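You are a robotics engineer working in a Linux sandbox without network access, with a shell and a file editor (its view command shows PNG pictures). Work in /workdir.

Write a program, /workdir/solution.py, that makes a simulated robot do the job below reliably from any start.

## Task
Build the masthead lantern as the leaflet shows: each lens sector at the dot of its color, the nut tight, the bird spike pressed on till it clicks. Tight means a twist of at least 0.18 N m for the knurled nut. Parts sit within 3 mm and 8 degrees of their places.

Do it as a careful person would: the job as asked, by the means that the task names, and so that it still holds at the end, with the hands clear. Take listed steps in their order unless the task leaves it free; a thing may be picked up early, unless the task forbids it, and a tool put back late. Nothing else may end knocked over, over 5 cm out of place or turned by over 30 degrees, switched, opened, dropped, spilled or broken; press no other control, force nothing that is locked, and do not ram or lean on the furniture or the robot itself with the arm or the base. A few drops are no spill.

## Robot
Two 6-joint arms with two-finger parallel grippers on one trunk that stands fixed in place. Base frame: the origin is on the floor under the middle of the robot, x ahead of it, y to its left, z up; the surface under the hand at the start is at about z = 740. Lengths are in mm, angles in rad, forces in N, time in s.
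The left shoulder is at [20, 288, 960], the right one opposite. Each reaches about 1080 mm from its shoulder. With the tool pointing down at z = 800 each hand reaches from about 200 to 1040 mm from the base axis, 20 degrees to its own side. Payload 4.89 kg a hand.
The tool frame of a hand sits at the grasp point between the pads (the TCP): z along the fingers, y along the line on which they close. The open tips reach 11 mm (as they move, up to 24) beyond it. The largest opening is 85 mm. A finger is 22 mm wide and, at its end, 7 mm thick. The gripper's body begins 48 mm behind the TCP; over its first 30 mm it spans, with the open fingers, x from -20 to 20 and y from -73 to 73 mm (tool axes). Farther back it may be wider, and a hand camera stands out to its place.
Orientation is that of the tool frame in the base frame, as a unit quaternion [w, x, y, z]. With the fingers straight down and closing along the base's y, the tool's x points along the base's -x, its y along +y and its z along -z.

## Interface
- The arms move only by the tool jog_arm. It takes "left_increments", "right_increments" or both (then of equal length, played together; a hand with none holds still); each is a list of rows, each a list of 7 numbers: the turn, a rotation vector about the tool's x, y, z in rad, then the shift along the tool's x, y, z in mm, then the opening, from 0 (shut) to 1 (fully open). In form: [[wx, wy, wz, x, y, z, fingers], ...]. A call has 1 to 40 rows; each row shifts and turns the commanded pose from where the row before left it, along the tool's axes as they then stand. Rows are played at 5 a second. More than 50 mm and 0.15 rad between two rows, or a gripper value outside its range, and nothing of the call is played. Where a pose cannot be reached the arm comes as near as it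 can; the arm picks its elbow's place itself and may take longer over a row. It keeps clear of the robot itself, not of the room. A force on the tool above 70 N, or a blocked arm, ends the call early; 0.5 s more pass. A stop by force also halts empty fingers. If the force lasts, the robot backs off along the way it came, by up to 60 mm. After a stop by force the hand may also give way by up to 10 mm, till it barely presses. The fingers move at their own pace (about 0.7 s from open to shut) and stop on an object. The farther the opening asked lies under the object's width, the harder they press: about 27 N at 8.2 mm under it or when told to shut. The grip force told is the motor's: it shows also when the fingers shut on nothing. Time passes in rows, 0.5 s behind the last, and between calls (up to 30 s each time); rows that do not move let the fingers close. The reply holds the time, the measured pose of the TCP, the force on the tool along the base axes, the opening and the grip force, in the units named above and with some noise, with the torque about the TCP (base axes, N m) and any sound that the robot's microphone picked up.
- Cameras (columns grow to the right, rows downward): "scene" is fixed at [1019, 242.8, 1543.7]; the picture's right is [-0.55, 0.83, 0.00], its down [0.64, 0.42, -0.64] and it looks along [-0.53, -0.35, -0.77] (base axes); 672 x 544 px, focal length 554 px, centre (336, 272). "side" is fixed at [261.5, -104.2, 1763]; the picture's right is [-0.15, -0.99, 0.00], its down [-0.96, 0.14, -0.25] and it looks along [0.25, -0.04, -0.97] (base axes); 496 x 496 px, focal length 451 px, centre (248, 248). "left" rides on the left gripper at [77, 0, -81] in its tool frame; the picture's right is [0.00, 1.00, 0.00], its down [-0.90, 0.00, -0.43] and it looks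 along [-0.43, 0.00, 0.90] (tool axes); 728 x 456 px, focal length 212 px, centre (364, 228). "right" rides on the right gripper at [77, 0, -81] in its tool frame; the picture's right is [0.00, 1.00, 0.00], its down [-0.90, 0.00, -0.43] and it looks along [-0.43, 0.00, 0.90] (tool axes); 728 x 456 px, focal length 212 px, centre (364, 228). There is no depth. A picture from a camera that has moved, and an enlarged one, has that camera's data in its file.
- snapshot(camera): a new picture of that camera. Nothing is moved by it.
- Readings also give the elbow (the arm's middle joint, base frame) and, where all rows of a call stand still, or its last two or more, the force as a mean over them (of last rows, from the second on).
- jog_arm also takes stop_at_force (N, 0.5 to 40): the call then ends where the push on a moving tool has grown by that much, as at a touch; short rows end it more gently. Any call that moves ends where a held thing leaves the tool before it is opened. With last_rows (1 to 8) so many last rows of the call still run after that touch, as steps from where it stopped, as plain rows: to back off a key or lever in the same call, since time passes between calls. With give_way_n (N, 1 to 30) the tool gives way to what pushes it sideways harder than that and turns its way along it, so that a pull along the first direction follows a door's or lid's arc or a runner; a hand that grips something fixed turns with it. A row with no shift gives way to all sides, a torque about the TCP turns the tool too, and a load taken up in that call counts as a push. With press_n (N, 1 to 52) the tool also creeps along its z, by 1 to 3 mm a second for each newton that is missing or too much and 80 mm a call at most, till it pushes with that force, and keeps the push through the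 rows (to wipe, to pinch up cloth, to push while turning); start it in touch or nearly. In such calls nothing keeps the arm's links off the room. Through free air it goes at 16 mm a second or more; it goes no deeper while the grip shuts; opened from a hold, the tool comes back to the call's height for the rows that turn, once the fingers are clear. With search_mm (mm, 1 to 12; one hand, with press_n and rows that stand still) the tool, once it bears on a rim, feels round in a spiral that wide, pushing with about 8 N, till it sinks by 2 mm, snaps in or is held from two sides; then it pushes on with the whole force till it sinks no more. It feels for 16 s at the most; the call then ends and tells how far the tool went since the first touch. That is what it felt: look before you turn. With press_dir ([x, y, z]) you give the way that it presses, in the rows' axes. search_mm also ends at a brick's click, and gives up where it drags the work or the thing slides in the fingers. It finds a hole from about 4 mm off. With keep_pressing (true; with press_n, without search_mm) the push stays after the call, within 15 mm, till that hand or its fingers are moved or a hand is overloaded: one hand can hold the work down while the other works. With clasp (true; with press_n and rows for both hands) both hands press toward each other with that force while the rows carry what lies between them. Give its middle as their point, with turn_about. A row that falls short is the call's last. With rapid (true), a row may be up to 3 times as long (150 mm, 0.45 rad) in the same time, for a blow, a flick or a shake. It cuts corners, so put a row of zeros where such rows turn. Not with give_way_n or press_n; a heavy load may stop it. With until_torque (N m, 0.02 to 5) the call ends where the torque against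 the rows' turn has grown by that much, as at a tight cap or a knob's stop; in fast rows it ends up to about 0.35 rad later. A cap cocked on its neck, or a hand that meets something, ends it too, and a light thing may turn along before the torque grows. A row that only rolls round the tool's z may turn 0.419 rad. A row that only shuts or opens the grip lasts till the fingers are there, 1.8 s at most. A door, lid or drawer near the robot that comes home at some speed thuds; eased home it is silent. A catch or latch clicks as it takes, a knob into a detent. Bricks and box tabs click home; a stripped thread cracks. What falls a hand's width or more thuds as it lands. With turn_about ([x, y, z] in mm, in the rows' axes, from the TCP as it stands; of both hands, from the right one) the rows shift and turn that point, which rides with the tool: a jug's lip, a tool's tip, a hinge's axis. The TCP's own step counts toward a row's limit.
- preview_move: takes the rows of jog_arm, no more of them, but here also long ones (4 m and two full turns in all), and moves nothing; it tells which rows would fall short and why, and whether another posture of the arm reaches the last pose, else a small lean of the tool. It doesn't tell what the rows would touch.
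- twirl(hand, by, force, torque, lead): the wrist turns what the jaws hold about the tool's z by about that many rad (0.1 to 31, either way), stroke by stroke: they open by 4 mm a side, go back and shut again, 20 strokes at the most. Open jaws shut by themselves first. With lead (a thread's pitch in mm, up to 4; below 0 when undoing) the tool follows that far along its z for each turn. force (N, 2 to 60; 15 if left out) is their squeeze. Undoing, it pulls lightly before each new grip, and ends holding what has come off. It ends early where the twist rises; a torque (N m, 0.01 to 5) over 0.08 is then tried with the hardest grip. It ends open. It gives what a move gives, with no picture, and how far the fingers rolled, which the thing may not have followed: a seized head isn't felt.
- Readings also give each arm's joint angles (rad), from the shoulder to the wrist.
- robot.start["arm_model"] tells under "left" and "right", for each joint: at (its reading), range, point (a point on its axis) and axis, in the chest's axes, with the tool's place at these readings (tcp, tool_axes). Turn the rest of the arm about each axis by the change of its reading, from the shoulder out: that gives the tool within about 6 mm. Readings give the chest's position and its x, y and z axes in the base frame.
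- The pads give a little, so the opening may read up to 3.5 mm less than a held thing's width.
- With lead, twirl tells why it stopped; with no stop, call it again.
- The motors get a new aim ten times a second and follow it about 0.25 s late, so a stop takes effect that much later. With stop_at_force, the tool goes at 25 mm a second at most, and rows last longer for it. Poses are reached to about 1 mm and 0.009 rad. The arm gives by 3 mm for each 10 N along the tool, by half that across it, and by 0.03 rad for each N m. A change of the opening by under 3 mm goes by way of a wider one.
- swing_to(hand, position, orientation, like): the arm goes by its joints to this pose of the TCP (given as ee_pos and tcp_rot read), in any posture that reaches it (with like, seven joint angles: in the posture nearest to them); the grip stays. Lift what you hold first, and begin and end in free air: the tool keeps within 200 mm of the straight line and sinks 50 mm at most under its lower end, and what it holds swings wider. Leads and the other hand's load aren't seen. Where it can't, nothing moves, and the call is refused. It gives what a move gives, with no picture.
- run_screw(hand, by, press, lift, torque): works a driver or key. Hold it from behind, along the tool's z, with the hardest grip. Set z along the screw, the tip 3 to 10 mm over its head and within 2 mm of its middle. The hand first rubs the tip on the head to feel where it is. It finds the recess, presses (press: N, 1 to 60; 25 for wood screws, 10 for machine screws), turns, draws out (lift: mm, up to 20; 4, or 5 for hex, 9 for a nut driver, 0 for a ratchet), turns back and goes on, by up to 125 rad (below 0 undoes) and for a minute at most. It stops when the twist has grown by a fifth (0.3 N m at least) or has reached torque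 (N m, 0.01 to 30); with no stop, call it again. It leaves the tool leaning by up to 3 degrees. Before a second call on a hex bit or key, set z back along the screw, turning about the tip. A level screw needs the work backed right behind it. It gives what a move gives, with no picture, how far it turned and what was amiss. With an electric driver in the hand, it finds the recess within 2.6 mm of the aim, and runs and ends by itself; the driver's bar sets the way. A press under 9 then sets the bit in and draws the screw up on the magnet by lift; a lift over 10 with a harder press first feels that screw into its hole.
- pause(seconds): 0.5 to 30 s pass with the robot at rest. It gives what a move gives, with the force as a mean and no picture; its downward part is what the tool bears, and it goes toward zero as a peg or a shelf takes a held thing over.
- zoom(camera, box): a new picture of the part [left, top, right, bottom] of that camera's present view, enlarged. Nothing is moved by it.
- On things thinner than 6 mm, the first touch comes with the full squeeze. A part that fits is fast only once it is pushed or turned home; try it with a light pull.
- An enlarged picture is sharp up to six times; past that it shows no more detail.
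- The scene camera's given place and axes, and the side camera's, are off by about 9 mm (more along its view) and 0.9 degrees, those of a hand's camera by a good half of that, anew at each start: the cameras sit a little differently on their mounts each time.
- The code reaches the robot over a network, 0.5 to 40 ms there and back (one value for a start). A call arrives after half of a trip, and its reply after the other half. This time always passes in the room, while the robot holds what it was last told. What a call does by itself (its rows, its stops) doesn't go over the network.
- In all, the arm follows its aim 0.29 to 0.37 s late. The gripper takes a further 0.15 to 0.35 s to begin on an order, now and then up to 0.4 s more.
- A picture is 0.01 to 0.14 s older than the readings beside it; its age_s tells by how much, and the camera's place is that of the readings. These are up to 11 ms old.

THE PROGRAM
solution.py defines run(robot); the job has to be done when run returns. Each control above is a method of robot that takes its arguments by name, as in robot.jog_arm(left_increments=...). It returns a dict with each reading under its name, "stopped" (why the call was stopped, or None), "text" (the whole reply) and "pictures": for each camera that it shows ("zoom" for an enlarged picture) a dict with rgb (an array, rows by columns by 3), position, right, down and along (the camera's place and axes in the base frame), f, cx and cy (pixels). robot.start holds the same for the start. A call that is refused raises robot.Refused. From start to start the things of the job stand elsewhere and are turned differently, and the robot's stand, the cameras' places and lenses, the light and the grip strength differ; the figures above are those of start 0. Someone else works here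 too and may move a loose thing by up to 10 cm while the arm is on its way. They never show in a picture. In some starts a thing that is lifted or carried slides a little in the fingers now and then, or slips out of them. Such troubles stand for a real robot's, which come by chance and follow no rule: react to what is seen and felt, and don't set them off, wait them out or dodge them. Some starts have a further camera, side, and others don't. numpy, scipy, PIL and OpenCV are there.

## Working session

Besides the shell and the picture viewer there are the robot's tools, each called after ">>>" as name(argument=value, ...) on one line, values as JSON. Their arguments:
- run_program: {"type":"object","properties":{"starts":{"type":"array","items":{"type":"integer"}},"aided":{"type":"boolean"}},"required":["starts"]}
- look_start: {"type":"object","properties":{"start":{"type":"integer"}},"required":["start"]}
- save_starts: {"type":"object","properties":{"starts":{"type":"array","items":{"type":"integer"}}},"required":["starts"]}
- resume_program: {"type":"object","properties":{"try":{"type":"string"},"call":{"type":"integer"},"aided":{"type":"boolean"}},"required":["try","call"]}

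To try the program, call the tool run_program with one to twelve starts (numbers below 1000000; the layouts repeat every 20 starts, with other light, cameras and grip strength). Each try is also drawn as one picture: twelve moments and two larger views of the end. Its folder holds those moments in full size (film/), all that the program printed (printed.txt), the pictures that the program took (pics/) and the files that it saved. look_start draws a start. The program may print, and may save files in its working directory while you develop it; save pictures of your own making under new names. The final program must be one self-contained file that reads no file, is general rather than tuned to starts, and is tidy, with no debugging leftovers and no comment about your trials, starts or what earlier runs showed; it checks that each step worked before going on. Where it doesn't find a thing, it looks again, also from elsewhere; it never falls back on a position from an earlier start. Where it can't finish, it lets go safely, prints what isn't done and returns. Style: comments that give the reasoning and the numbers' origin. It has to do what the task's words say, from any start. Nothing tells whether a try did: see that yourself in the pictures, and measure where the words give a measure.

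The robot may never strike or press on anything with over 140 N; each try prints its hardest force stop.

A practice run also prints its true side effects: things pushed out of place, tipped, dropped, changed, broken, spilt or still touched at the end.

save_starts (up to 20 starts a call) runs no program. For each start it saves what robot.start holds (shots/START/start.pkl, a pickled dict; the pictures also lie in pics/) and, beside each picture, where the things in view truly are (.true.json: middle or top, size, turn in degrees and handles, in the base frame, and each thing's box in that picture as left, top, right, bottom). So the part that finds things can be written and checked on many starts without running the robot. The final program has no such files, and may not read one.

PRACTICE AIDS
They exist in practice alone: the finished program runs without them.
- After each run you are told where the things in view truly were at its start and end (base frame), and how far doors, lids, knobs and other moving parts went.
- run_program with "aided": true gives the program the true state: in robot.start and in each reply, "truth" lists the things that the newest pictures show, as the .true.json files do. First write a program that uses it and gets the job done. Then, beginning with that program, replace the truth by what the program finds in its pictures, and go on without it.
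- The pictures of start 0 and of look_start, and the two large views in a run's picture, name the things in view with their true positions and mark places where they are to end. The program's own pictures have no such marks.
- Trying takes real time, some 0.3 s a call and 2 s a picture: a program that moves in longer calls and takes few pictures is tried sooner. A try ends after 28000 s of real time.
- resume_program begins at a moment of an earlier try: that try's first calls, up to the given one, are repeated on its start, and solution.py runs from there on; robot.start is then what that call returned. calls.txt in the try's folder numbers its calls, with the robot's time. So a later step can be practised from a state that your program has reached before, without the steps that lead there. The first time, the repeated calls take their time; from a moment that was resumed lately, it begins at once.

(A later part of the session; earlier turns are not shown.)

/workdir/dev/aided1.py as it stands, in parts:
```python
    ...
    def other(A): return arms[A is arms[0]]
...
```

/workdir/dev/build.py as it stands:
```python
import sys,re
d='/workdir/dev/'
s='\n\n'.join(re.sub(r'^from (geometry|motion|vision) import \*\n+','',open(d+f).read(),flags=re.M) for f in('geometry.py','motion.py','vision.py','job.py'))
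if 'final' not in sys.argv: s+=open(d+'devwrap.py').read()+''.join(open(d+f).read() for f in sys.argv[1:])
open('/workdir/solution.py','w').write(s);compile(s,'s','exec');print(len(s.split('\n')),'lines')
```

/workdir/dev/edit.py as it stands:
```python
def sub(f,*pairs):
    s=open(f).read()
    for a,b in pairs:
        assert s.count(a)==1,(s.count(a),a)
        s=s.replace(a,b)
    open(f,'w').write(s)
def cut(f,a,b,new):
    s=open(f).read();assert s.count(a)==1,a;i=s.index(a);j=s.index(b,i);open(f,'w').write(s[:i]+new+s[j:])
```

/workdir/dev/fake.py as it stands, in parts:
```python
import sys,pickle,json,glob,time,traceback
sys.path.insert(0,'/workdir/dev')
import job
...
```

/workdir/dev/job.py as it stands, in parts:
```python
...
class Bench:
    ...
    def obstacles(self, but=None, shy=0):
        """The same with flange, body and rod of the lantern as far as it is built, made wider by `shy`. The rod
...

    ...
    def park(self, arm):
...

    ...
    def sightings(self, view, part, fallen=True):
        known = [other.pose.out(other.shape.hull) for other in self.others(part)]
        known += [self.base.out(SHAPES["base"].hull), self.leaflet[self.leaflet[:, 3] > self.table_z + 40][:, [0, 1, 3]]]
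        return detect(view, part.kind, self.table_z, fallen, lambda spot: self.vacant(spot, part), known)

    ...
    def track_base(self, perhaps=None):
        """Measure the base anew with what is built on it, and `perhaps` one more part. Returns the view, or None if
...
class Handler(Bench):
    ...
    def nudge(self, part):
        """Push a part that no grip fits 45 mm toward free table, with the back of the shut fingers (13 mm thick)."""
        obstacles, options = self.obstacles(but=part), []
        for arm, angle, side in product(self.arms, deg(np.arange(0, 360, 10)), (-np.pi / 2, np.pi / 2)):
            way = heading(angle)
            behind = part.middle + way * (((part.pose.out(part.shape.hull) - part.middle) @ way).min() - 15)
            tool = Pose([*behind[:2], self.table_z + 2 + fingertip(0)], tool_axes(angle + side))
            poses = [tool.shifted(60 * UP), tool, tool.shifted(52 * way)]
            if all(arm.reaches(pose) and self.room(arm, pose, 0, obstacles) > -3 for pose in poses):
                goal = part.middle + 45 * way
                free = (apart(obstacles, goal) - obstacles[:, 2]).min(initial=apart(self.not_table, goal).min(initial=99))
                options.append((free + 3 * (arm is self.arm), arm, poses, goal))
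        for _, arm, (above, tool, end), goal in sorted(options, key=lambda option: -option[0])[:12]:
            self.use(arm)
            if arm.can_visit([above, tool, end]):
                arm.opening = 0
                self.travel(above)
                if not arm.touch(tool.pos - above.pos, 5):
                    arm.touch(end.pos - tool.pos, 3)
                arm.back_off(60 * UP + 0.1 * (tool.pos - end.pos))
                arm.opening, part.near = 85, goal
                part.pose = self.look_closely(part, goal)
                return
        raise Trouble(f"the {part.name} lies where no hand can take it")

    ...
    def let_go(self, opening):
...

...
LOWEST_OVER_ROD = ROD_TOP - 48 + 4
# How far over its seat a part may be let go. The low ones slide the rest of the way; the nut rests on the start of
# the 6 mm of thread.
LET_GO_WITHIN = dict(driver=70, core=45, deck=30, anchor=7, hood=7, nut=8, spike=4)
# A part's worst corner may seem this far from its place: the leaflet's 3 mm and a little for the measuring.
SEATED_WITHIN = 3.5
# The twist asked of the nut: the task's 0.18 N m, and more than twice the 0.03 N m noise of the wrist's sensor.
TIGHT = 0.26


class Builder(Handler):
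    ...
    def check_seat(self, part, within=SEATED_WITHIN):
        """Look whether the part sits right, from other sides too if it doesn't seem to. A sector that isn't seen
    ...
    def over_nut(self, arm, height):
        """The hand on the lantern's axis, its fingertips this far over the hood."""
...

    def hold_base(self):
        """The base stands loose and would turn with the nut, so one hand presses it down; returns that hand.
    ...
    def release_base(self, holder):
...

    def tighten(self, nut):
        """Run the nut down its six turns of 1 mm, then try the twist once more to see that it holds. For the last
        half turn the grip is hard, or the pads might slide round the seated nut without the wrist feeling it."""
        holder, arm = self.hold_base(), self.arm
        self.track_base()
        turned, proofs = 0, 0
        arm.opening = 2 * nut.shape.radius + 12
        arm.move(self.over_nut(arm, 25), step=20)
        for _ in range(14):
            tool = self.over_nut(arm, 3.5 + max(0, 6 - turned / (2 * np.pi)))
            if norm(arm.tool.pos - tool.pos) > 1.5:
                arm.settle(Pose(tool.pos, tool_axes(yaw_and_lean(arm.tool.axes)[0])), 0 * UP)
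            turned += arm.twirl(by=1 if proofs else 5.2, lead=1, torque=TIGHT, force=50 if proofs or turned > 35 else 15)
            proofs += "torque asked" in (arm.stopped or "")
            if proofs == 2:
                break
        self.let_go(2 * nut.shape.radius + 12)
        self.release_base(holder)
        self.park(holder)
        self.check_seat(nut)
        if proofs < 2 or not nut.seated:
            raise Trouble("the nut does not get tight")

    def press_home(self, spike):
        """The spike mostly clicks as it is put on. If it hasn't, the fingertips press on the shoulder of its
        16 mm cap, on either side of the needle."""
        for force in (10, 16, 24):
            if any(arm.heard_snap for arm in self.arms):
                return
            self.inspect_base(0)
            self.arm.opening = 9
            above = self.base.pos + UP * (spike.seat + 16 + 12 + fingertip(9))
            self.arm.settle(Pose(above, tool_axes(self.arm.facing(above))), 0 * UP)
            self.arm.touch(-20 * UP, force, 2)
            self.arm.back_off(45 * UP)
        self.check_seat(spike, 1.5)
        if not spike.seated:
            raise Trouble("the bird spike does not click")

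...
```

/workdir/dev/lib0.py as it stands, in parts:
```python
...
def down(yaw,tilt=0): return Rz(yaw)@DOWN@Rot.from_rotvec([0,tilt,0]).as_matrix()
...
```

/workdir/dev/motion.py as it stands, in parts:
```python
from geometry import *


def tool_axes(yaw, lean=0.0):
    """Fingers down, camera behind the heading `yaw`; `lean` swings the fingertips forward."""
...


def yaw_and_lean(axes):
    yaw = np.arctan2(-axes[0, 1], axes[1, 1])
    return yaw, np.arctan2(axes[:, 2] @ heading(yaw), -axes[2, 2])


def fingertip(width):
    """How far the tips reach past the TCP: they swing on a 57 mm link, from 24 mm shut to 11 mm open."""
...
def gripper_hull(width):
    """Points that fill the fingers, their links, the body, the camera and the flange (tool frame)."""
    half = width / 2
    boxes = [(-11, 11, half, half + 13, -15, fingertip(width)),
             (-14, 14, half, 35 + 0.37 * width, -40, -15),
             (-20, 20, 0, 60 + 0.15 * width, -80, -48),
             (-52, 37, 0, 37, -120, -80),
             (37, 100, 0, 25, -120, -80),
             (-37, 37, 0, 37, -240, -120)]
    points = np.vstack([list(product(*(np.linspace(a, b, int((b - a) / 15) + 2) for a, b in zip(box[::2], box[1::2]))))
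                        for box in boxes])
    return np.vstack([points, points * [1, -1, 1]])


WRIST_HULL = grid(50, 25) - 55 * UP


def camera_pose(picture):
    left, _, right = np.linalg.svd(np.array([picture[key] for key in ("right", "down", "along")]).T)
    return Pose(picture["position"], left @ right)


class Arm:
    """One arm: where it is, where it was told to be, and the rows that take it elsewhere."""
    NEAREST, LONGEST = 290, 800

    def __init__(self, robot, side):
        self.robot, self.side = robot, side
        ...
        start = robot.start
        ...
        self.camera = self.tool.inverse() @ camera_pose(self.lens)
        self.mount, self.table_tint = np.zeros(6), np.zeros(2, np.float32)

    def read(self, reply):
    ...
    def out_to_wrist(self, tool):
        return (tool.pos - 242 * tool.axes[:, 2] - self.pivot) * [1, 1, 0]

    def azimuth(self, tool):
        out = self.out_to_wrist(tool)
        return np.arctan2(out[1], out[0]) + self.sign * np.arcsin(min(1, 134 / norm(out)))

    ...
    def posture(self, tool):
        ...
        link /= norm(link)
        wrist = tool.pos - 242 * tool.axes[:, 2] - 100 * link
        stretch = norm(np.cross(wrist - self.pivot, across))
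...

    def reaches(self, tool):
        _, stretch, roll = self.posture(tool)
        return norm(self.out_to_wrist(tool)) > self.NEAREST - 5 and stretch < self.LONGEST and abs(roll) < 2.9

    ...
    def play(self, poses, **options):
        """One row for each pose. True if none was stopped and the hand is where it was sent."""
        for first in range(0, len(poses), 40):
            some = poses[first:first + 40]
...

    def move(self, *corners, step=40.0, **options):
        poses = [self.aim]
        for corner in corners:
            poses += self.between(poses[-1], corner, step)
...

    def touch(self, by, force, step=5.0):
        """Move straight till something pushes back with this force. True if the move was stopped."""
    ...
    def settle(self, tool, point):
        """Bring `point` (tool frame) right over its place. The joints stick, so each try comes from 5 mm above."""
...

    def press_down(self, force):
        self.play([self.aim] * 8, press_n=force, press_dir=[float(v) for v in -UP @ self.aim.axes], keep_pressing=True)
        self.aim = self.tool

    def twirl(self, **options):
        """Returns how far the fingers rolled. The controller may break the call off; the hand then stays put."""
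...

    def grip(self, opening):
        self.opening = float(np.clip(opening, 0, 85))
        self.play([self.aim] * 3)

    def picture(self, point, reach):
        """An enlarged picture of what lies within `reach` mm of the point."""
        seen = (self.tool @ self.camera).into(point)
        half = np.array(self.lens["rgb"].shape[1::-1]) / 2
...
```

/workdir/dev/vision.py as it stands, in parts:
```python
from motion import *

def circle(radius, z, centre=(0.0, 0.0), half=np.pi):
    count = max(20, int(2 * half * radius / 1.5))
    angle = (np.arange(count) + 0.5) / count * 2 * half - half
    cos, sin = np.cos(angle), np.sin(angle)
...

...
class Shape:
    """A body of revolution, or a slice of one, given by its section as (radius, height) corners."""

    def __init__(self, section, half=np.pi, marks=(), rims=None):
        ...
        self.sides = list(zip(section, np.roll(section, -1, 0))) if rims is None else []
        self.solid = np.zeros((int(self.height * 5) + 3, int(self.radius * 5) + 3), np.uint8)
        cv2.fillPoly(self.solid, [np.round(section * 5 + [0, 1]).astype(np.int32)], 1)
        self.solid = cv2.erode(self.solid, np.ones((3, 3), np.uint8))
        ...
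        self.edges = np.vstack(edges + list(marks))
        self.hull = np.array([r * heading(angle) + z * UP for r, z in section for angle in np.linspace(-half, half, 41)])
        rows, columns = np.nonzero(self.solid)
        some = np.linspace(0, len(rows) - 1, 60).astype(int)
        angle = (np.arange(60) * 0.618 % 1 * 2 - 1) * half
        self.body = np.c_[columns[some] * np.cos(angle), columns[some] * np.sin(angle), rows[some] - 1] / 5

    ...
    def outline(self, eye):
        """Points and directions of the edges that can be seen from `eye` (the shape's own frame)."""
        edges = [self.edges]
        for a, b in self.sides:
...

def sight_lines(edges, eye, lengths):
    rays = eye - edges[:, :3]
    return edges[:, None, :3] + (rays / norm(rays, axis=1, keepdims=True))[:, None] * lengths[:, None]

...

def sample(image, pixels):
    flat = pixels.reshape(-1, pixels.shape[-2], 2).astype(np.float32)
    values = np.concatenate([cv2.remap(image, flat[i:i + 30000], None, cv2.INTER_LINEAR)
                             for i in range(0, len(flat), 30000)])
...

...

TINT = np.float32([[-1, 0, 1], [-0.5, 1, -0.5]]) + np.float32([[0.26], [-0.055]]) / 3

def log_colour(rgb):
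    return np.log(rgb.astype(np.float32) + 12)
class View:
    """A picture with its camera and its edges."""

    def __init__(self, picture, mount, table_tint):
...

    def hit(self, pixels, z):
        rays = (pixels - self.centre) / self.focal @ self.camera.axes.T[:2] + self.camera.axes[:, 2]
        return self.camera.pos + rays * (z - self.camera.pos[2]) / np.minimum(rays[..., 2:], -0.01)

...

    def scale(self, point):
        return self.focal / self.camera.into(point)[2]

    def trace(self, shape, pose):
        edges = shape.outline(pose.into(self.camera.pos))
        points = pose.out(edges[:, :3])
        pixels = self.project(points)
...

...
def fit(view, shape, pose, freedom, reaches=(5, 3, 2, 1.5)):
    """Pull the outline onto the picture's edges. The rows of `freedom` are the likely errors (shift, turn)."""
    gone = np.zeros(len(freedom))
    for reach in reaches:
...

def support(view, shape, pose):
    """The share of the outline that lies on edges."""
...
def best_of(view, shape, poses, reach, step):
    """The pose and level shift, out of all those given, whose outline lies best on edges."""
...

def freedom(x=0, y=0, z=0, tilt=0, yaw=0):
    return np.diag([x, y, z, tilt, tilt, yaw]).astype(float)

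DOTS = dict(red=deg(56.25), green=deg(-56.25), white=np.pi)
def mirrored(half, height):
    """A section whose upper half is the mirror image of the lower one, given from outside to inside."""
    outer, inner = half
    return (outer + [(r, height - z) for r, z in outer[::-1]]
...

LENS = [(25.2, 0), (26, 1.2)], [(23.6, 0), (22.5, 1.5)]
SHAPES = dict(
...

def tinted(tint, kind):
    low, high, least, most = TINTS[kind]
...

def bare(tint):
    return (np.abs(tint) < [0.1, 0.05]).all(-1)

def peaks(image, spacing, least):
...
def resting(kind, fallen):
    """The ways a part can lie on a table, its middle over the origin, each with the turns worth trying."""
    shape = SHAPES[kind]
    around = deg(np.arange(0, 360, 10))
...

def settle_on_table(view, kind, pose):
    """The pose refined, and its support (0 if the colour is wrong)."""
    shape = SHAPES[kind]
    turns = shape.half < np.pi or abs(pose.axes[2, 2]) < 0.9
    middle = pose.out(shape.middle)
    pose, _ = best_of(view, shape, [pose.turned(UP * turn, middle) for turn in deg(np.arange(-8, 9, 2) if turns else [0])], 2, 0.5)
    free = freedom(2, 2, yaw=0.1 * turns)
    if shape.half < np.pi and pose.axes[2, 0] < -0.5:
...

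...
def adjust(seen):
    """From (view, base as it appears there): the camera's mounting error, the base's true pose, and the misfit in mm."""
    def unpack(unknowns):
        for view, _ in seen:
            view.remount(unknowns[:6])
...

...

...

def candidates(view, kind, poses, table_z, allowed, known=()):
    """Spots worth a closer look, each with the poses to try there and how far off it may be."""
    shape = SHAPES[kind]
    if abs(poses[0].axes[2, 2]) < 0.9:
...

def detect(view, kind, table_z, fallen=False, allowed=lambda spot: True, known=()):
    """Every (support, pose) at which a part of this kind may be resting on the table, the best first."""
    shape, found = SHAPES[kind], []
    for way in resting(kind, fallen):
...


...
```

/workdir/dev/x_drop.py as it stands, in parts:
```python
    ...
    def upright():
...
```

```bash
cd /workdir/dev; mkdir -p old; cp geometry.py motion.py vision.py job.py old/; python - <<'E'
from edit import *
sub('job.py',("""# The twist asked of the nut: the task's 0.18 N m, and more than twice the 0.03 N m noise of the wrist's sensor.
TIGHT = 0.26
""","""# The twists asked of the seated nut, try by try, till it has withstood two. The first are well over the task's
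# 0.18 N m, as the wrist's sensor is noisy by 0.02. The pads of a weak gripper slide round the nut before that, though
# each try takes it a little farther; so the last ones ask for less.
PROOFS = [0.26] * 6 + [0.23] * 3 + [0.2] * 4
"""))
cut('job.py','    def tighten(self, nut):','    def press_home(','''    def turn_nut(self, thread, **options):
        """Turn the nut, which has this much thread still to go. Returns what is left then, and whether the twist
        rose to the torque asked. Each call ends a little off the axis, so the hand is first brought back there."""
        arm = self.arm
        spot = self.over_nut(arm, 3.5 + max(0, thread)).pos
        if norm(arm.tool.pos - spot) > 1.5:
            arm.settle(Pose(spot, tool_axes(yaw_and_lean(arm.tool.axes)[0])), 0 * UP)
        rolled = arm.twirl(lead=PITCH, **options)
        return thread - PITCH * rolled / (2 * np.pi), "torque asked" in (arm.stopped or "")

    def run_down(self, thread):
        """True once the nut is tight. For the last half turn and one to spare the grip is hard, or the pads might
        slide round the seated nut without the wrist feeling it."""
        for _ in range(12):
            thread, felt = self.turn_nut(thread, by=5.2, torque=PROOFS[0], force=15 if thread > 0.5 else 50)
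            if felt or thread < -0.6:
                break
        withstood = (self.turn_nut(thread, by=1, torque=torque, force=50)[1] for torque in PROOFS)
        return len(list(islice(filter(None, withstood), 2))) == 2

    def tighten(self, nut):
        """One hand holds the base and the other turns; then a look shows whether the nut has come down."""
        thread, opening = THREAD, 2 * nut.shape.radius + 12
        for _ in range(3):
            holder = self.hold_base()
            self.track_base()
            self.arm.opening = opening
            self.arm.move(self.over_nut(self.arm, 25), step=20)
            tight = self.run_down(thread)
            self.let_go(opening)
            self.release_base(holder)
            self.park(holder)
            self.check_seat(nut)
            if tight and nut.seated:
                return
            if nut.pose:
                thread = float(np.clip(nut.pose.pos[2] - self.table_z - nut.seat, 0, THREAD))
        raise Trouble("the nut does not get tight")

''')
sub('job.py',("""# How far over its seat a part may be let go. The low ones slide the rest of the way; the nut rests on the start of
# the 6 mm of thread.
""","""# The rod's thread is M6 with a pitch of 1 mm, and the nut comes to rest on its start, 6 mm over the hood.
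PITCH, THREAD = 1, 6
# How far over its seat a part may be let go. The low ones slide the rest of the way.
"""))
E
cat > head.py <<'E'
"""Build the masthead lantern.

The two hand cameras do all the seeing. They survey the table, are calibrated on the three dots of the lantern's base,
and then measure every part before it is gripped, again in the fingers, and again where it was put. The program keeps
a picture of the table in mind and always does the next thing that the first unfinished step asks for, so a part that
has been moved, has slipped or has toppled is simply found again, stood up if need be, and brought back.

Lengths are in mm, angles in rad and forces in N, in the robot's base frame unless said otherwise. The sizes of the
parts and of the gripper were measured from pictures and by touch.
"""
E
cat > geometry.py <<'E'
from contextlib import suppress
from dataclasses import dataclass
from functools import cache
from itertools import islice, product

import cv2
import numpy as np
from scipy.optimize import least_squares
from scipy.spatial import cKDTree
from scipy.spatial.transform import Rotation


class Trouble(Exception):
    """A step cannot be done, and trying again would not help."""


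class Blocked(Trouble):
    """An arm did not get where it was sent."""


class Dropped(Exception):
    """The part is no longer between the fingers."""


# ---------------------------------------------------------------------------------------------------------------------
# Geometry
# ---------------------------------------------------------------------------------------------------------------------

UP = np.array([0.0, 0.0, 1.0])
deg = np.radians
norm = np.linalg.norm


def spin(vector):
    return Rotation.from_rotvec(vector).as_matrix()


def rotvec(matrix):
    return Rotation.from_matrix(matrix).as_rotvec()


def heading(angle):
    return np.array([np.cos(angle), np.sin(angle), 0.0])


def wrap(angle):
    return (angle + np.pi) % (2 * np.pi) - np.pi


def apart(a, b):
    """Distance seen from above."""
    return norm(a[..., :2] - b[..., :2], axis=-1)


def grid(reach, step):
    """A level square of points around the origin."""
    ticks = np.arange(-int(reach / step), int(reach / step) + 1) * step
    return np.array(list(product(ticks, ticks, [0.0])))


class Pose:
    """A frame: its origin, and its axes as columns. `out` takes points out of the frame, `into` into it."""

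    def __init__(self, pos, axes=np.eye(3)):
        self.pos, self.axes = np.array(pos, float), axes

    def __matmul__(self, other):
        return Pose(self.out(other.pos), self.axes @ other.axes)

    def out(self, points):
        return points @ self.axes.T + self.pos

    def into(self, points):
        return (points - self.pos) @ self.axes

    def inverse(self):
        return Pose(-self.pos @ self.axes, self.axes.T)

    def shifted(self, by):
        return Pose(self.pos + by, self.axes)

    def turned(self, by, about):
        turn = spin(by)
        return Pose(about + turn @ (self.pos - about), turn @ self.axes)

    def angle_to(self, other):
        return norm(rotvec(self.axes.T @ other.axes))

    def gap_to(self, other):
        """One figure for shift and turn: the turn counts as much as it moves a point 60 mm out."""
        return norm(self.pos - other.pos) + 60 * self.angle_to(other)

    @property
    def yaw(self):
        return np.arctan2(self.axes[1, 0], self.axes[0, 0])
E
python - <<'E'
import os; os.chdir('/workdir/dev')
from edit import *
BAR='# '+'-'*117+'\n'
sub('motion.py',
("from geometry import *\n\n\n","from geometry import *\n\n"+BAR+"# The arms\n"+BAR+"\n\n"),
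("def yaw_and_lean(axes):\n",'def yaw_and_lean(axes):\n    """The reverse of tool_axes."""\n'),
('''    """Points that fill the fingers, their links, the body, the camera and the flange (tool frame)."""
    half = width / 2
    boxes = [(-11, 11, half, half + 13, -15, fingertip(width)),
             (-14, 14, half, 35 + 0.37 * width, -40, -15),
             (-20, 20, 0, 60 + 0.15 * width, -80, -48),
             (-52, 37, 0, 37, -120, -80),
             (37, 100, 0, 25, -120, -80),
             (-37, 37, 0, 37, -240, -120)]
''','''    """Points at most 15 mm apart that fill the hand. Each box is x from, to, y from, to, z from, to in the tool
    frame, and is mirrored in y."""
    half = width / 2
    boxes = [(-11, 11, half, half + 13, -15, fingertip(width)),     # finger
             (-14, 14, half, 35 + 0.37 * width, -40, -15),          # its links
             (-20, 20, 0, 60 + 0.15 * width, -80, -48),             # knuckles
             (-52, 37, 0, 37, -120, -80),                           # body
             (37, 100, 0, 25, -120, -80),                           # camera
             (-37, 37, 0, 37, -240, -120)]                          # flange
'''),
("WRIST_HULL = grid(50, 25) - 55 * UP\n","# The underside of the forearm's end, which comes low when the hand leans.\nWRIST_HULL = grid(50, 25) - 55 * UP\n"),
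("def camera_pose(picture):\n",'def camera_pose(picture):\n    """The axes come rounded, so the nearest true rotation is taken."""\n'),
('''    """One arm: where it is, where it was told to be, and the rows that take it elsewhere."""
    NEAREST, LONGEST = 290, 800
''','''    """One arm: where it is (tool), where it was told to be (aim), and the rows that take it elsewhere."""

    # From the arm's model: the last two axes cross 242 mm behind the TCP, a link of 100 mm leads from there to the
    # forearm's end, and the wrist is offset by 134 mm from the plane through the first axis.
    HAND, LINK, OFFSET = 242, 100, 134
    # Nearer to the first axis the hand meets the robot's own arm; farther from the shoulder the elbow is stretched.
    NEAREST, LONGEST = 290, 800
'''),
("        self.mount, self.table_tint = np.zeros(6), np.zeros(2, np.float32)\n",
 "        self.mount = np.zeros(6)                    # how far the camera is off its given place: shift and turn\n        self.table_tint = np.zeros(2, np.float32)   # the colour of the table in this camera\n"),
("        return (tool.pos - 242 * tool.axes[:, 2] - self.pivot) * [1, 1, 0]","        return (tool.pos - self.HAND * tool.axes[:, 2] - self.pivot) * [1, 1, 0]"),
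("    def azimuth(self, tool):\n",'    def azimuth(self, tool):\n        """The heading of the plane in which the arm bends."""\n'),
("min(1, 134 / norm(out))","min(1, self.OFFSET / norm(out))"),
("tool.pos - 242 * tool.axes[:, 2] - 100 * link","tool.pos - self.HAND * tool.axes[:, 2] - self.LINK * link"),
("    def reaches(self, tool):\n",'    def reaches(self, tool):\n        """A quick guess, good for sifting many poses; can_visit has the last word."""\n'),
('''        """One row for each pose. True if none was stopped and the hand is where it was sent."""
''','''        """One row for each pose. True if none was stopped and the hand is where it was sent. Rows count from the
        commanded pose, which the robot sets to the measured one after a stop or a clear miss."""
'''),
("    def move(self, *corners, step=40.0, **options):\n",'    def move(self, *corners, step=40.0, **options):\n        """Straight from corner to corner, `step` mm a row. The last row is doubled, as the arm follows late."""\n'),
("    def press_down(self, force):\n",'    def press_down(self, force):\n        """Bear down with this force, and keep doing so till the hand is next moved."""\n'),
("    def grip(self, opening):\n",'    def grip(self, opening):\n        """Three rows at rest give the fingers time to begin and to get there."""\n'),
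('''        """An enlarged picture of what lies within `reach` mm of the point."""
''','''        """An enlarged picture (six times at most) of what lies within `reach` mm of the point, and where the
        fingers are, which hide a part of it."""
'''))

s=open('vision.py').read()
import re
s=s.replace("from motion import *\n\n","from motion import *\n\n"+BAR+"# Fitting shapes to pictures\n"+BAR+"\n\n")
s=re.sub(r'(?<=[^\n])\n\n(?=(def|class) )','\n\n\n',s)
open('vision.py','w').write(s)
sub('vision.py',
("def circle(radius, z, centre=(0.0, 0.0), half=np.pi):\n",'def circle(radius, z, centre=(0.0, 0.0), half=np.pi):\n    """An edge is a list of points 1.5 mm apart, each followed by the direction in which the edge runs there."""\n'),
('''    """A body of revolution, or a slice of one, given by its section as (radius, height) corners."""
''','''    """A body of revolution, or a slice of one that spans `half` to either side of x, given by its section as
    (radius, height) corners. Every corner makes a rim unless `rims` are named; `marks` are edges of its paint.
    It has a hull, for keeping clear of it, and points of its body, for telling its colour."""
'''),
("        self.solid = np.zeros((int(self.height * 5) + 3, int(self.radius * 5) + 3), np.uint8)\n",
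 "        self.solid = np.zeros((int(self.height * 5) + 3, int(self.radius * 5) + 3), np.uint8)   # 5 cells a mm\n"),
("        self.hull = np.array([r * heading(angle) + z * UP for r, z in section for angle in np.linspace(-half, half, 41)])\n",
 "        self.hull = np.array([r * heading(angle) + z * UP\n                              for r, z in section for angle in np.linspace(-half, half, 41)])\n"),
("        angle = (np.arange(60) * 0.618 % 1 * 2 - 1) * half\n","        angle = (np.arange(60) * 0.618 % 1 * 2 - 1) * half      # the golden ratio spreads them evenly\n"),
('''        """Points and directions of the edges that can be seen from `eye` (the shape's own frame)."""
''','''        """The edges that can be seen from `eye` (in the shape's own frame), with the lines along which the view
        grazes its round sides."""
'''),
("def sight_lines(edges, eye, lengths):\n",'def sight_lines(edges, eye, lengths):\n    """Points on the way from each edge point to the eye: the edge is hidden if one of them lies in a body."""\n'),
("def sample(image, pixels):\n",'def sample(image, pixels):\n    """The image between its pixels, 0 outside of it. OpenCV takes fewer than 32768 rows at a time."""\n'),
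("\n\nTINT = np.float32(","\n\n\n# A tint is blue against red, and green against both, of the logarithm of the colour, so that neither the light's\n# strength nor a camera's cast changes the difference between two tints. The second term takes out the way in which\n# the table gets bluer as it gets darker.\nTINT = np.float32("),
('''    """A picture with its camera and its edges."""
''','''    """A picture with its camera, its tints less the table's, and its edges. These are found in whichever colour
    changes most, with a threshold that follows the picture's grain, and placed to a fraction of a pixel."""
'''),
("    def hit(self, pixels, z):\n",'    def hit(self, pixels, z):\n        """Where the rays through these pixels meet the level z."""\n'),
("    def scale(self, point):\n",'    def scale(self, point):\n        """Pixels to the mm at this point."""\n'),
("    def trace(self, shape, pose):\n",'    def trace(self, shape, pose):\n        """The shape\'s outline as points, pixels and directions in the picture; without what is seen end on."""\n'),
('''    """Pull the outline onto the picture's edges. The rows of `freedom` are the likely errors (shift, turn)."""
''','''    """Pull the outline onto the picture's edges, looking ever fewer pixels far, by robust least squares. The rows
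    of `freedom` are the likely errors of the pose (shift, turn). Returns the pose and its support."""
'''),
("def freedom(x=0, y=0, z=0, tilt=0, yaw=0):\n    return np.diag([x, y, z, tilt, tilt, yaw]).astype(float)\n\nDOTS = dict(red=deg(56.25), green=deg(-56.25), white=np.pi)\ndef mirrored(half, height):",
 "def freedom(x=0, y=0, z=0, tilt=0, yaw=0):\n    return np.diag([x, y, z, tilt, tilt, yaw]).astype(float)\n\n\n"+BAR+"# The lantern's parts, and finding them\n"+BAR+"\n\ndef mirrored(half, height):"))
cut('vision.py','LENS = [(25.2, 0)','def tinted(','''
# A masthead light shows 112.5 degrees to either side, red and green, and white over the rest. The dots lie in the
# middle of these sectors, on the flange, 38 mm from the axis.
DOTS = dict(red=deg(56.25), green=deg(-56.25), white=np.pi)
DOT_RIMS = [circle(5, 6.4, 38 * heading(angle)) for angle in DOTS.values()]
LENS = [(25.2, 0), (26, 1.2)], [(23.6, 0), (22.5, 1.5)]
SHAPES = dict(
    base=Shape([(0, 0), (46, 0), (46, 6), (30, 6), (30, 22), (26, 22), (26, 59), (0, 59)], rims=[(45.6, 5.5)],
               marks=DOT_RIMS),
    driver=Shape(mirrored(([(14, 0), (15, 1.3)], [(4.5, 0), (3.3, 1.2)]), 22),
                 marks=[circle(r, z) for r in (7, 9) for z in (0, 22)]),
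    core=Shape(mirrored(([(9.5, 0), (10, 0.7)], [(4.5, 0), (3.3, 1.2)]), 22)),
    deck=Shape(mirrored(([(20.1, 0), (22, 1.9), (22, 5), (28.4, 5), (29, 5.7)], [(4.5, 0), (3.4, 1.3)]), 19)),
    anchor=Shape(mirrored(LENS, 33)),
    hood=Shape([(20.1, 0), (22, 1.9), (22, 5), (28.4, 5), (29, 5.7), (29, 12), (27, 14), (3.4, 14), (3.4, 1.3),
                (4.5, 0)]),
    nut=Shape(mirrored(([(12.3, 0), (13, 1)], [(3.5, 0)]), 11)),
    spike=Shape([(9, 0), (9, 14.3), (7.5, 15.8), (3.2, 15.8), (1.1, 52), (0, 52), (0, 0)]),
    red=Shape(mirrored(LENS, 44), deg(52.7)),       # the posts take 3.5 degrees from either end of a sector
    white=Shape(mirrored(LENS, 44), deg(64)))
SHAPES["green"] = SHAPES["red"]
SHAPES["spike"].middle = 8 * UP                     # of its cap, as the needle hardly shows
SHAPES["base"].body = circle(41, 6)[:, :3]          # on the flange, which stays in view as the lantern grows
ONE_WAY_UP = "hood", "spike"
ROD = Shape([(0, 0), (3, 0), (3, 124), (0, 124)])
DOT = Shape([(0, 0), (1, 0), (1, 1), (0, 1)], rims=[(5, 0)])
# The three dots alone, and the body that may hide them.
DOT_SHAPE = Shape([(0, 0), (30, 0), (30, 22), (26, 22), (26, 59), (0, 59)], rims=[], marks=DOT_RIMS)
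# The range of both tints for each kind, against the table; wide, as the outline does the fine sorting.
TINTS = dict(base=(-0.9, -0.12, -0.06, 0.15), hood=(-0.7, -0.12, -0.06, 0.12), driver=(0.3, 2, -0.2, 0.2),
             core=(-0.9, -0.08, -0.1, 0.25), spike=(-0.4, -0.08, -0.06, 0.06), white=(-0.3, -0.04, -0.08, 0.05),
             anchor=(-0.2, 0.03, -0.06, 0.05), deck=(-0.35, 0.45, -0.1, 0.05),
             nut=(-2.5, -0.6, 0.12, 0.6), red=(-3, -0.35, -1.5, -0.15), green=(-0.4, 1, 0.12, 2))


''')
sub('vision.py',
("def bare(tint):\n",'def bare(tint):\n    """Whether this is the table\'s own colour."""\n'),
('''    """The ways a part can lie on a table, its middle over the origin, each with the turns worth trying."""
''','''    """The ways a part can lie on a table, its middle over the origin, each with the turns worth trying. A fallen
    sector lies on its two edges or rocks on its back; a round part lies on its side, the hood also upside down."""
'''),
('''    """The pose refined, and its support (0 if the colour is wrong)."""
''','''    """The pose refined, and its support (0 if the colour is wrong). A sector on its back is free to rock too."""
'''),
("    pose, _ = best_of(view, shape, [pose.turned(UP * turn, middle) for turn in deg(np.arange(-8, 9, 2) if turns else [0])], 2, 0.5)\n",
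 "    poses = [pose.turned(UP * turn, middle) for turn in deg(np.arange(-8, 9, 2) if turns else [0])]\n    pose, _ = best_of(view, shape, poses, 2, 0.5)\n"),
('''    """From (view, base as it appears there): the camera's mounting error, the base's true pose, and the misfit in mm."""
''','''    """From (view, base as it appears there): the camera's mounting error, the base's true pose, and the misfit in
    mm. A dot is seen to about 0.1 mm; the camera is off by some 4 mm and 0.01 rad."""
'''),
('''    """Spots worth a closer look, each with the poses to try there and how far off it may be."""
''','''    """Spots worth a closer look, each with the poses to try there and how far off it may be. A standing part is
    found by its round rims, a lying one by its colour."""
'''),
('''    """Every (support, pose) at which a part of this kind may be resting on the table, the best first."""
''','''    """Every (support, pose) at which a part of this kind may be resting on the table, the best first. Where a hood
    fits about as well either way up, it is taken to be upright."""
'''))
sub('job.py',
("        known += [self.base.out(SHAPES[\"base\"].hull), self.leaflet[self.leaflet[:, 3] > self.table_z + 40][:, [0, 1, 3]]]\n",
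 "        known.append(self.base.out(SHAPES[\"base\"].hull))\n        known.append(self.leaflet[self.leaflet[:, 3] > self.table_z + 40][:, [0, 1, 3]])\n"),
("                free = (apart(obstacles, goal) - obstacles[:, 2]).min(initial=apart(self.not_table, goal).min(initial=99))\n",
 "                free = min([99, *apart(self.not_table, goal), *(apart(obstacles, goal) - obstacles[:, 2])])\n"))
sub('build.py',("s='\\n\\n'.join(","s=open(d+'head.py').read()+'\\n\\n'.join("))
E
python build.py final; cd ..; awk 'length>120{print FILENAME": "FNR": "length}' solution.py; python -m pyflakes solution.py 2>/dev/null; python -m pycodestyle --max-line-length=120 solution.py 2>/dev/null | head; cd dev; for f in motion vision; do python - $f <<'E'
import ast,sys,difflib
def n(p):
    t=ast.parse(open(p).read())
    for x in ast.walk(t):
        if isinstance(x,(ast.FunctionDef,ast.ClassDef)) and ast.get_docstring(x): x.body=x.body[1:]
    return ast.unparse(t).split('\n')
f=sys.argv[1]+'.py'
print('\n'.join(l[:150] for l in difflib.unified_diff(n('old/'+f),n(f),lineterm='',n=0) if l[0] in '+-'))
E
done; cat fake.py | head -60
```

```text
1744 lines
--- 
+++ 
+    HAND, LINK, OFFSET = (242, 100, 134)
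-        self.mount, self.table_tint = (np.zeros(6), np.zeros(2, np.float32))
+        self.mount = np.zeros(6)
+        self.table_tint = np.zeros(2, np.float32)
-        return (tool.pos - 242 * tool.axes[:, 2] - self.pivot) * [1, 1, 0]
+        return (tool.pos - self.HAND * tool.axes[:, 2] - self.pivot) * [1, 1, 0]
-        return np.arctan2(out[1], out[0]) + self.sign * np.arcsin(min(1, 134 / norm(out)))
+        return np.arctan2(out[1], out[0]) + self.sign * np.arcsin(min(1, self.OFFSET / norm(out)))
-        wrist = tool.pos - 242 * tool.axes[:, 2] - 100 * link
+        wrist = tool.pos - self.HAND * tool.axes[:, 2] - self.LINK * link
--- 
+++ 
-DOTS = dict(red=deg(56.25), green=deg(-56.25), white=np.pi)
+DOTS = dict(red=deg(56.25), green=deg(-56.25), white=np.pi)
+DOT_RIMS = [circle(5, 6.4, 38 * heading(angle)) for angle in DOTS.values()]
-SHAPES = dict(base=Shape([(0, 0), (46, 0), (46, 6), (30, 6), (30, 22), (26, 22), (26, 59), (0, 59)], rims=[(45.6, 5.5)], marks=[circle(5, 6.4, 38 * h
+SHAPES = dict(base=Shape([(0, 0), (46, 0), (46, 6), (30, 6), (30, 22), (26, 22), (26, 59), (0, 59)], rims=[(45.6, 5.5)], marks=DOT_RIMS), driver=Shap
-ONE_WAY_UP = ('hood', 'spike')
-DOT = Shape([(0, 0), (1, 0), (1, 1), (0, 1)], rims=[(5, 0)])
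-ROD = Shape([(0, 0), (3, 0), (3, 124), (0, 124)])
+ONE_WAY_UP = ('hood', 'spike')
+ROD = Shape([(0, 0), (3, 0), (3, 124), (0, 124)])
+DOT = Shape([(0, 0), (1, 0), (1, 1), (0, 1)], rims=[(5, 0)])
+DOT_SHAPE = Shape([(0, 0), (30, 0), (30, 22), (26, 22), (26, 59), (0, 59)], rims=[], marks=DOT_RIMS)
-DOT_SHAPE = Shape([(0, 0), (30, 0), (30, 22), (26, 22), (26, 59), (0, 59)], rims=[], marks=[circle(5, 6.4, 38 * heading(a)) for a in DOTS.values()])
-    pose, _ = best_of(view, shape, [pose.turned(UP * turn, middle) for turn in deg(np.arange(-8, 9, 2) if turns else [0])], 2, 0.5)
+    poses = [pose.turned(UP * turn, middle) for turn in deg(np.arange(-8, 9, 2) if turns else [0])]
+    pose, _ = best_of(view, shape, poses, 2, 0.5)
import sys,pickle,json,glob,time,traceback
sys.path.insert(0,'/workdir/dev')
import job
from job import *
np.set_printoptions(precision=1,suppress=True,linewidth=170)
def kindof(name):
    for k in SHAPES:
        if k in name.split(): return k
class Fake:
    class Refused(Exception): pass
    def __init__(s,n):
        s.start=pickle.load(open(f'/workdir/shots/{n}/start.pkl','rb'));s.state=dict(s.start);s.rows=0;s.b=None;s.worst=99
    def jog_arm(s,**k):
        side='left' if 'left_increments' in k else 'right';rows=k[side+'_increments'];assert len(rows)<=40
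        w,x,y,z=s.state[side+'_tcp_rot'];P=Pose(s.state[side+'_ee_pos'],Rotation.from_quat([x,y,z,w]).as_matrix());arm=s.b.arms[side=='right']
        for r in rows:
            assert (norm(r[:3])<=.15 or norm(r[:2])+norm(r[3:6])==0 and abs(r[2])<=.419) and norm(r[3:6])<=50,r
            P=P@Pose(r[3:6],spin(r[:3]));s.rows+=1
            _,st,roll=arm.posture(P)
            if st>812 or abs(roll)>3 or norm(arm.out_to_wrist(P))<275 and s.rows>60: s.bad.add((side,int(st/10)*10,round(roll),int(norm(arm.out_to_wrist(P))/10)*10))
        x,y,z,w=Rotation.from_matrix(P.axes).as_quat();op=rows[-1][6]*85;sq=op==0 or bool(s.b.held) or s.part.sector and abs(op+4.5-s.part.width(arm.tool.inverse()@s.part.pose))<.01
        s.state.update({side+'_tcp_rot':[w,x,y,z],side+'_ee_pos':P.pos+[0,0,4*('press_n' in k)],side+'_width':s.part.width((arm.tool.inverse()@s.part.pose) if not s.b.held else s.b.hold)-1 if sq else op,side+'_finger_force':20*sq,'stopped':None,side+'_force':[0,0,20]});return s.state
    def twirl(s,**k): return dict(s.state,stopped='torque asked')
    def preview_move(s,**k):
        rows=list(k.values())[0]
        if len(rows)>40 or sum(norm(r[3:6]) for r in rows)>4000 or sum(norm(r[:3]) for r in rows)>12.5: s.bad.add('preview')
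        return dict(text='every row')
def setup(n):
    R=Fake(n);R.bad=set();B=Builder(R);R.b=B;T=[]
    for f in glob.glob(f'/workdir/shots/{n}/**/*.true.json',recursive=True):
        j=json.load(open(f));j=j if isinstance(j,list) else list(j.values())[-1]
        T+=[t for t in j if all(t['centre']!=u['centre'] for u in T)]
    for t in T:
        k=kindof(t['name']);c=np.array(t['centre'])
        if t['name']=='leaflet':
            nn=heading(deg(t['yaw']+90));e=np.cross(UP,nn)
            B.leaflet=np.array([(*(c+nn*(d-96)+e*s)[:2],12,740+min(20+1.7*d,250)) for s in range(-210,211,20) for d in range(10,200,20)]);continue
        ax=spin(UP*deg(t['yaw']-90*(k=='base'))*(k in DOTS or k=='base'));p=c-ax@SHAPES[k].middle;p[2]=740
        if k=='base': B.base=Pose(p,ax)
        else: next(q for q in B.parts if q.kind==k and q.pose is None).pose=Pose(p,ax)
    sp=np.array([(x,y,740.) for x in range(380,800,30) for y in range(-400,400,30)]);B.free_spots=sp[apart(sp[:,None],B.leaflet).min(1)>75] if len(B.leaflet) else sp
    B.view=lambda *a:None;B.track_base=lambda *a:True;B.measure_hold=lambda:None
    def cs(part,slack=0): B.inspect_base();part.sector and B.tuck(part);part.seated=True;part.pose=B.base@part.place
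    B.check_seat=cs
    def recog(part,middle,fallen=True):
        return part.pose
    lg=B.let_go
    def let_go(op):
        part=B.held
        if part:
            P=B.arm.tool@B.hold
            if part.tilt(P)<.5: P=Pose([*P.pos[:2],740],spin(UP*P.yaw)) if P.axes[2,2]>0 else Pose([*(P.out(UP*part.shape.height))[:2],740],spin(UP*P.yaw))
            part.pose=P
        lg(op)
    B.let_go=let_go
    B.recognise=recog;job.print=lambda *a:None
    plan=B.plan;R.out=[]
    def p2(part):
        o=plan(part);R.out.append(B.arm.side[0]+('' if o[3]==MOUNT else '*')+(f'({part.kind})' if B.room(B.arm,o[0],o[1],B.obstacles(part))<6 else ''));return o
    B.plan=p2
```

```bash
cd /workdir/dev; python - <<'E'
from edit import *
sub('vision.py',("""# A masthead light shows 112.5 degrees to either side, red and green, and white over the rest. The dots lie in the
# middle of these sectors, on the flange, 38 mm from the axis.
""","""# The red and the green sector take 112.5 degrees each, as a ship's side lights do, and the white one the rest. The
# dots lie in the middle of these sectors, on the flange, 38 mm from the axis.
"""))
sub('job.py',("""        withstood = (self.turn_nut(thread, by=1, torque=torque, force=50)[1] for torque in PROOFS)
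        return len(list(islice(filter(None, withstood), 2))) == 2
""","""        withstood = 0
        for torque in PROOFS:
            withstood += self.turn_nut(thread, by=1, torque=torque, force=50)[1]
            if withstood == 2:
                return True
        return False
"""))
E
timeout 500 python fake.py 2>&1 | tail -22 | cut -c1-200; python build.py
```

```text
0 [ 440. -131.] r r r r r r r r r r r rows 1458 2s 
1 [554. 111.] r r r r r r r r l l r rows 1498 10s 
2 [ 455. -189.] r r r r r r r l l l r rows 1538 9s 
3 [571. 155.] r r r(red) l(green) l l l l l l r rows 1568 8s 
4 [348.  14.] r r r r r r r r r r r rows 1497 8s 
5 [508. -64.] r r r r r r r r r r r rows 1494 8s 
6 [285. 187.] r r r r r r r r r r l rows 1542 4s 
7 [ 484. -179.] r r r r r r r r r r r rows 1424 7s 
8 [508.  44.] r r r r(green) r r r r l l r rows 1570 10s 
9 [538. -13.] r r r r r r r r r r r rows 1436 9s 
10 [625. 303.] l l l l r* l l l l l l l rows 1686 9s 
11 [526. -40.] r r r r r r r r r r r rows 1474 9s 
12 [303. -25.] r r r r l l l l l(hood) l r rows 1664 9s 
13 [645. -71.] r r r r r r r r r r r rows 1482 11s 
14 [418. 109.] r r r r l l l l l l l rows 1487 7s 
15 [581.  29.] r r r r r r r r r r r rows 1445 10s 
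16 [495. 263.] l r r r l l l l l l r rows 1636 9s 
17 [544. 173.] r r l l l l l l l l r rows 1630 10s 
18 [515. 174.] r r r r r r r r r r r rows 1531 10s 
19 [669. -20.] r r r r r* r r r r r r r rows 1609 2s 
1820 lines
```

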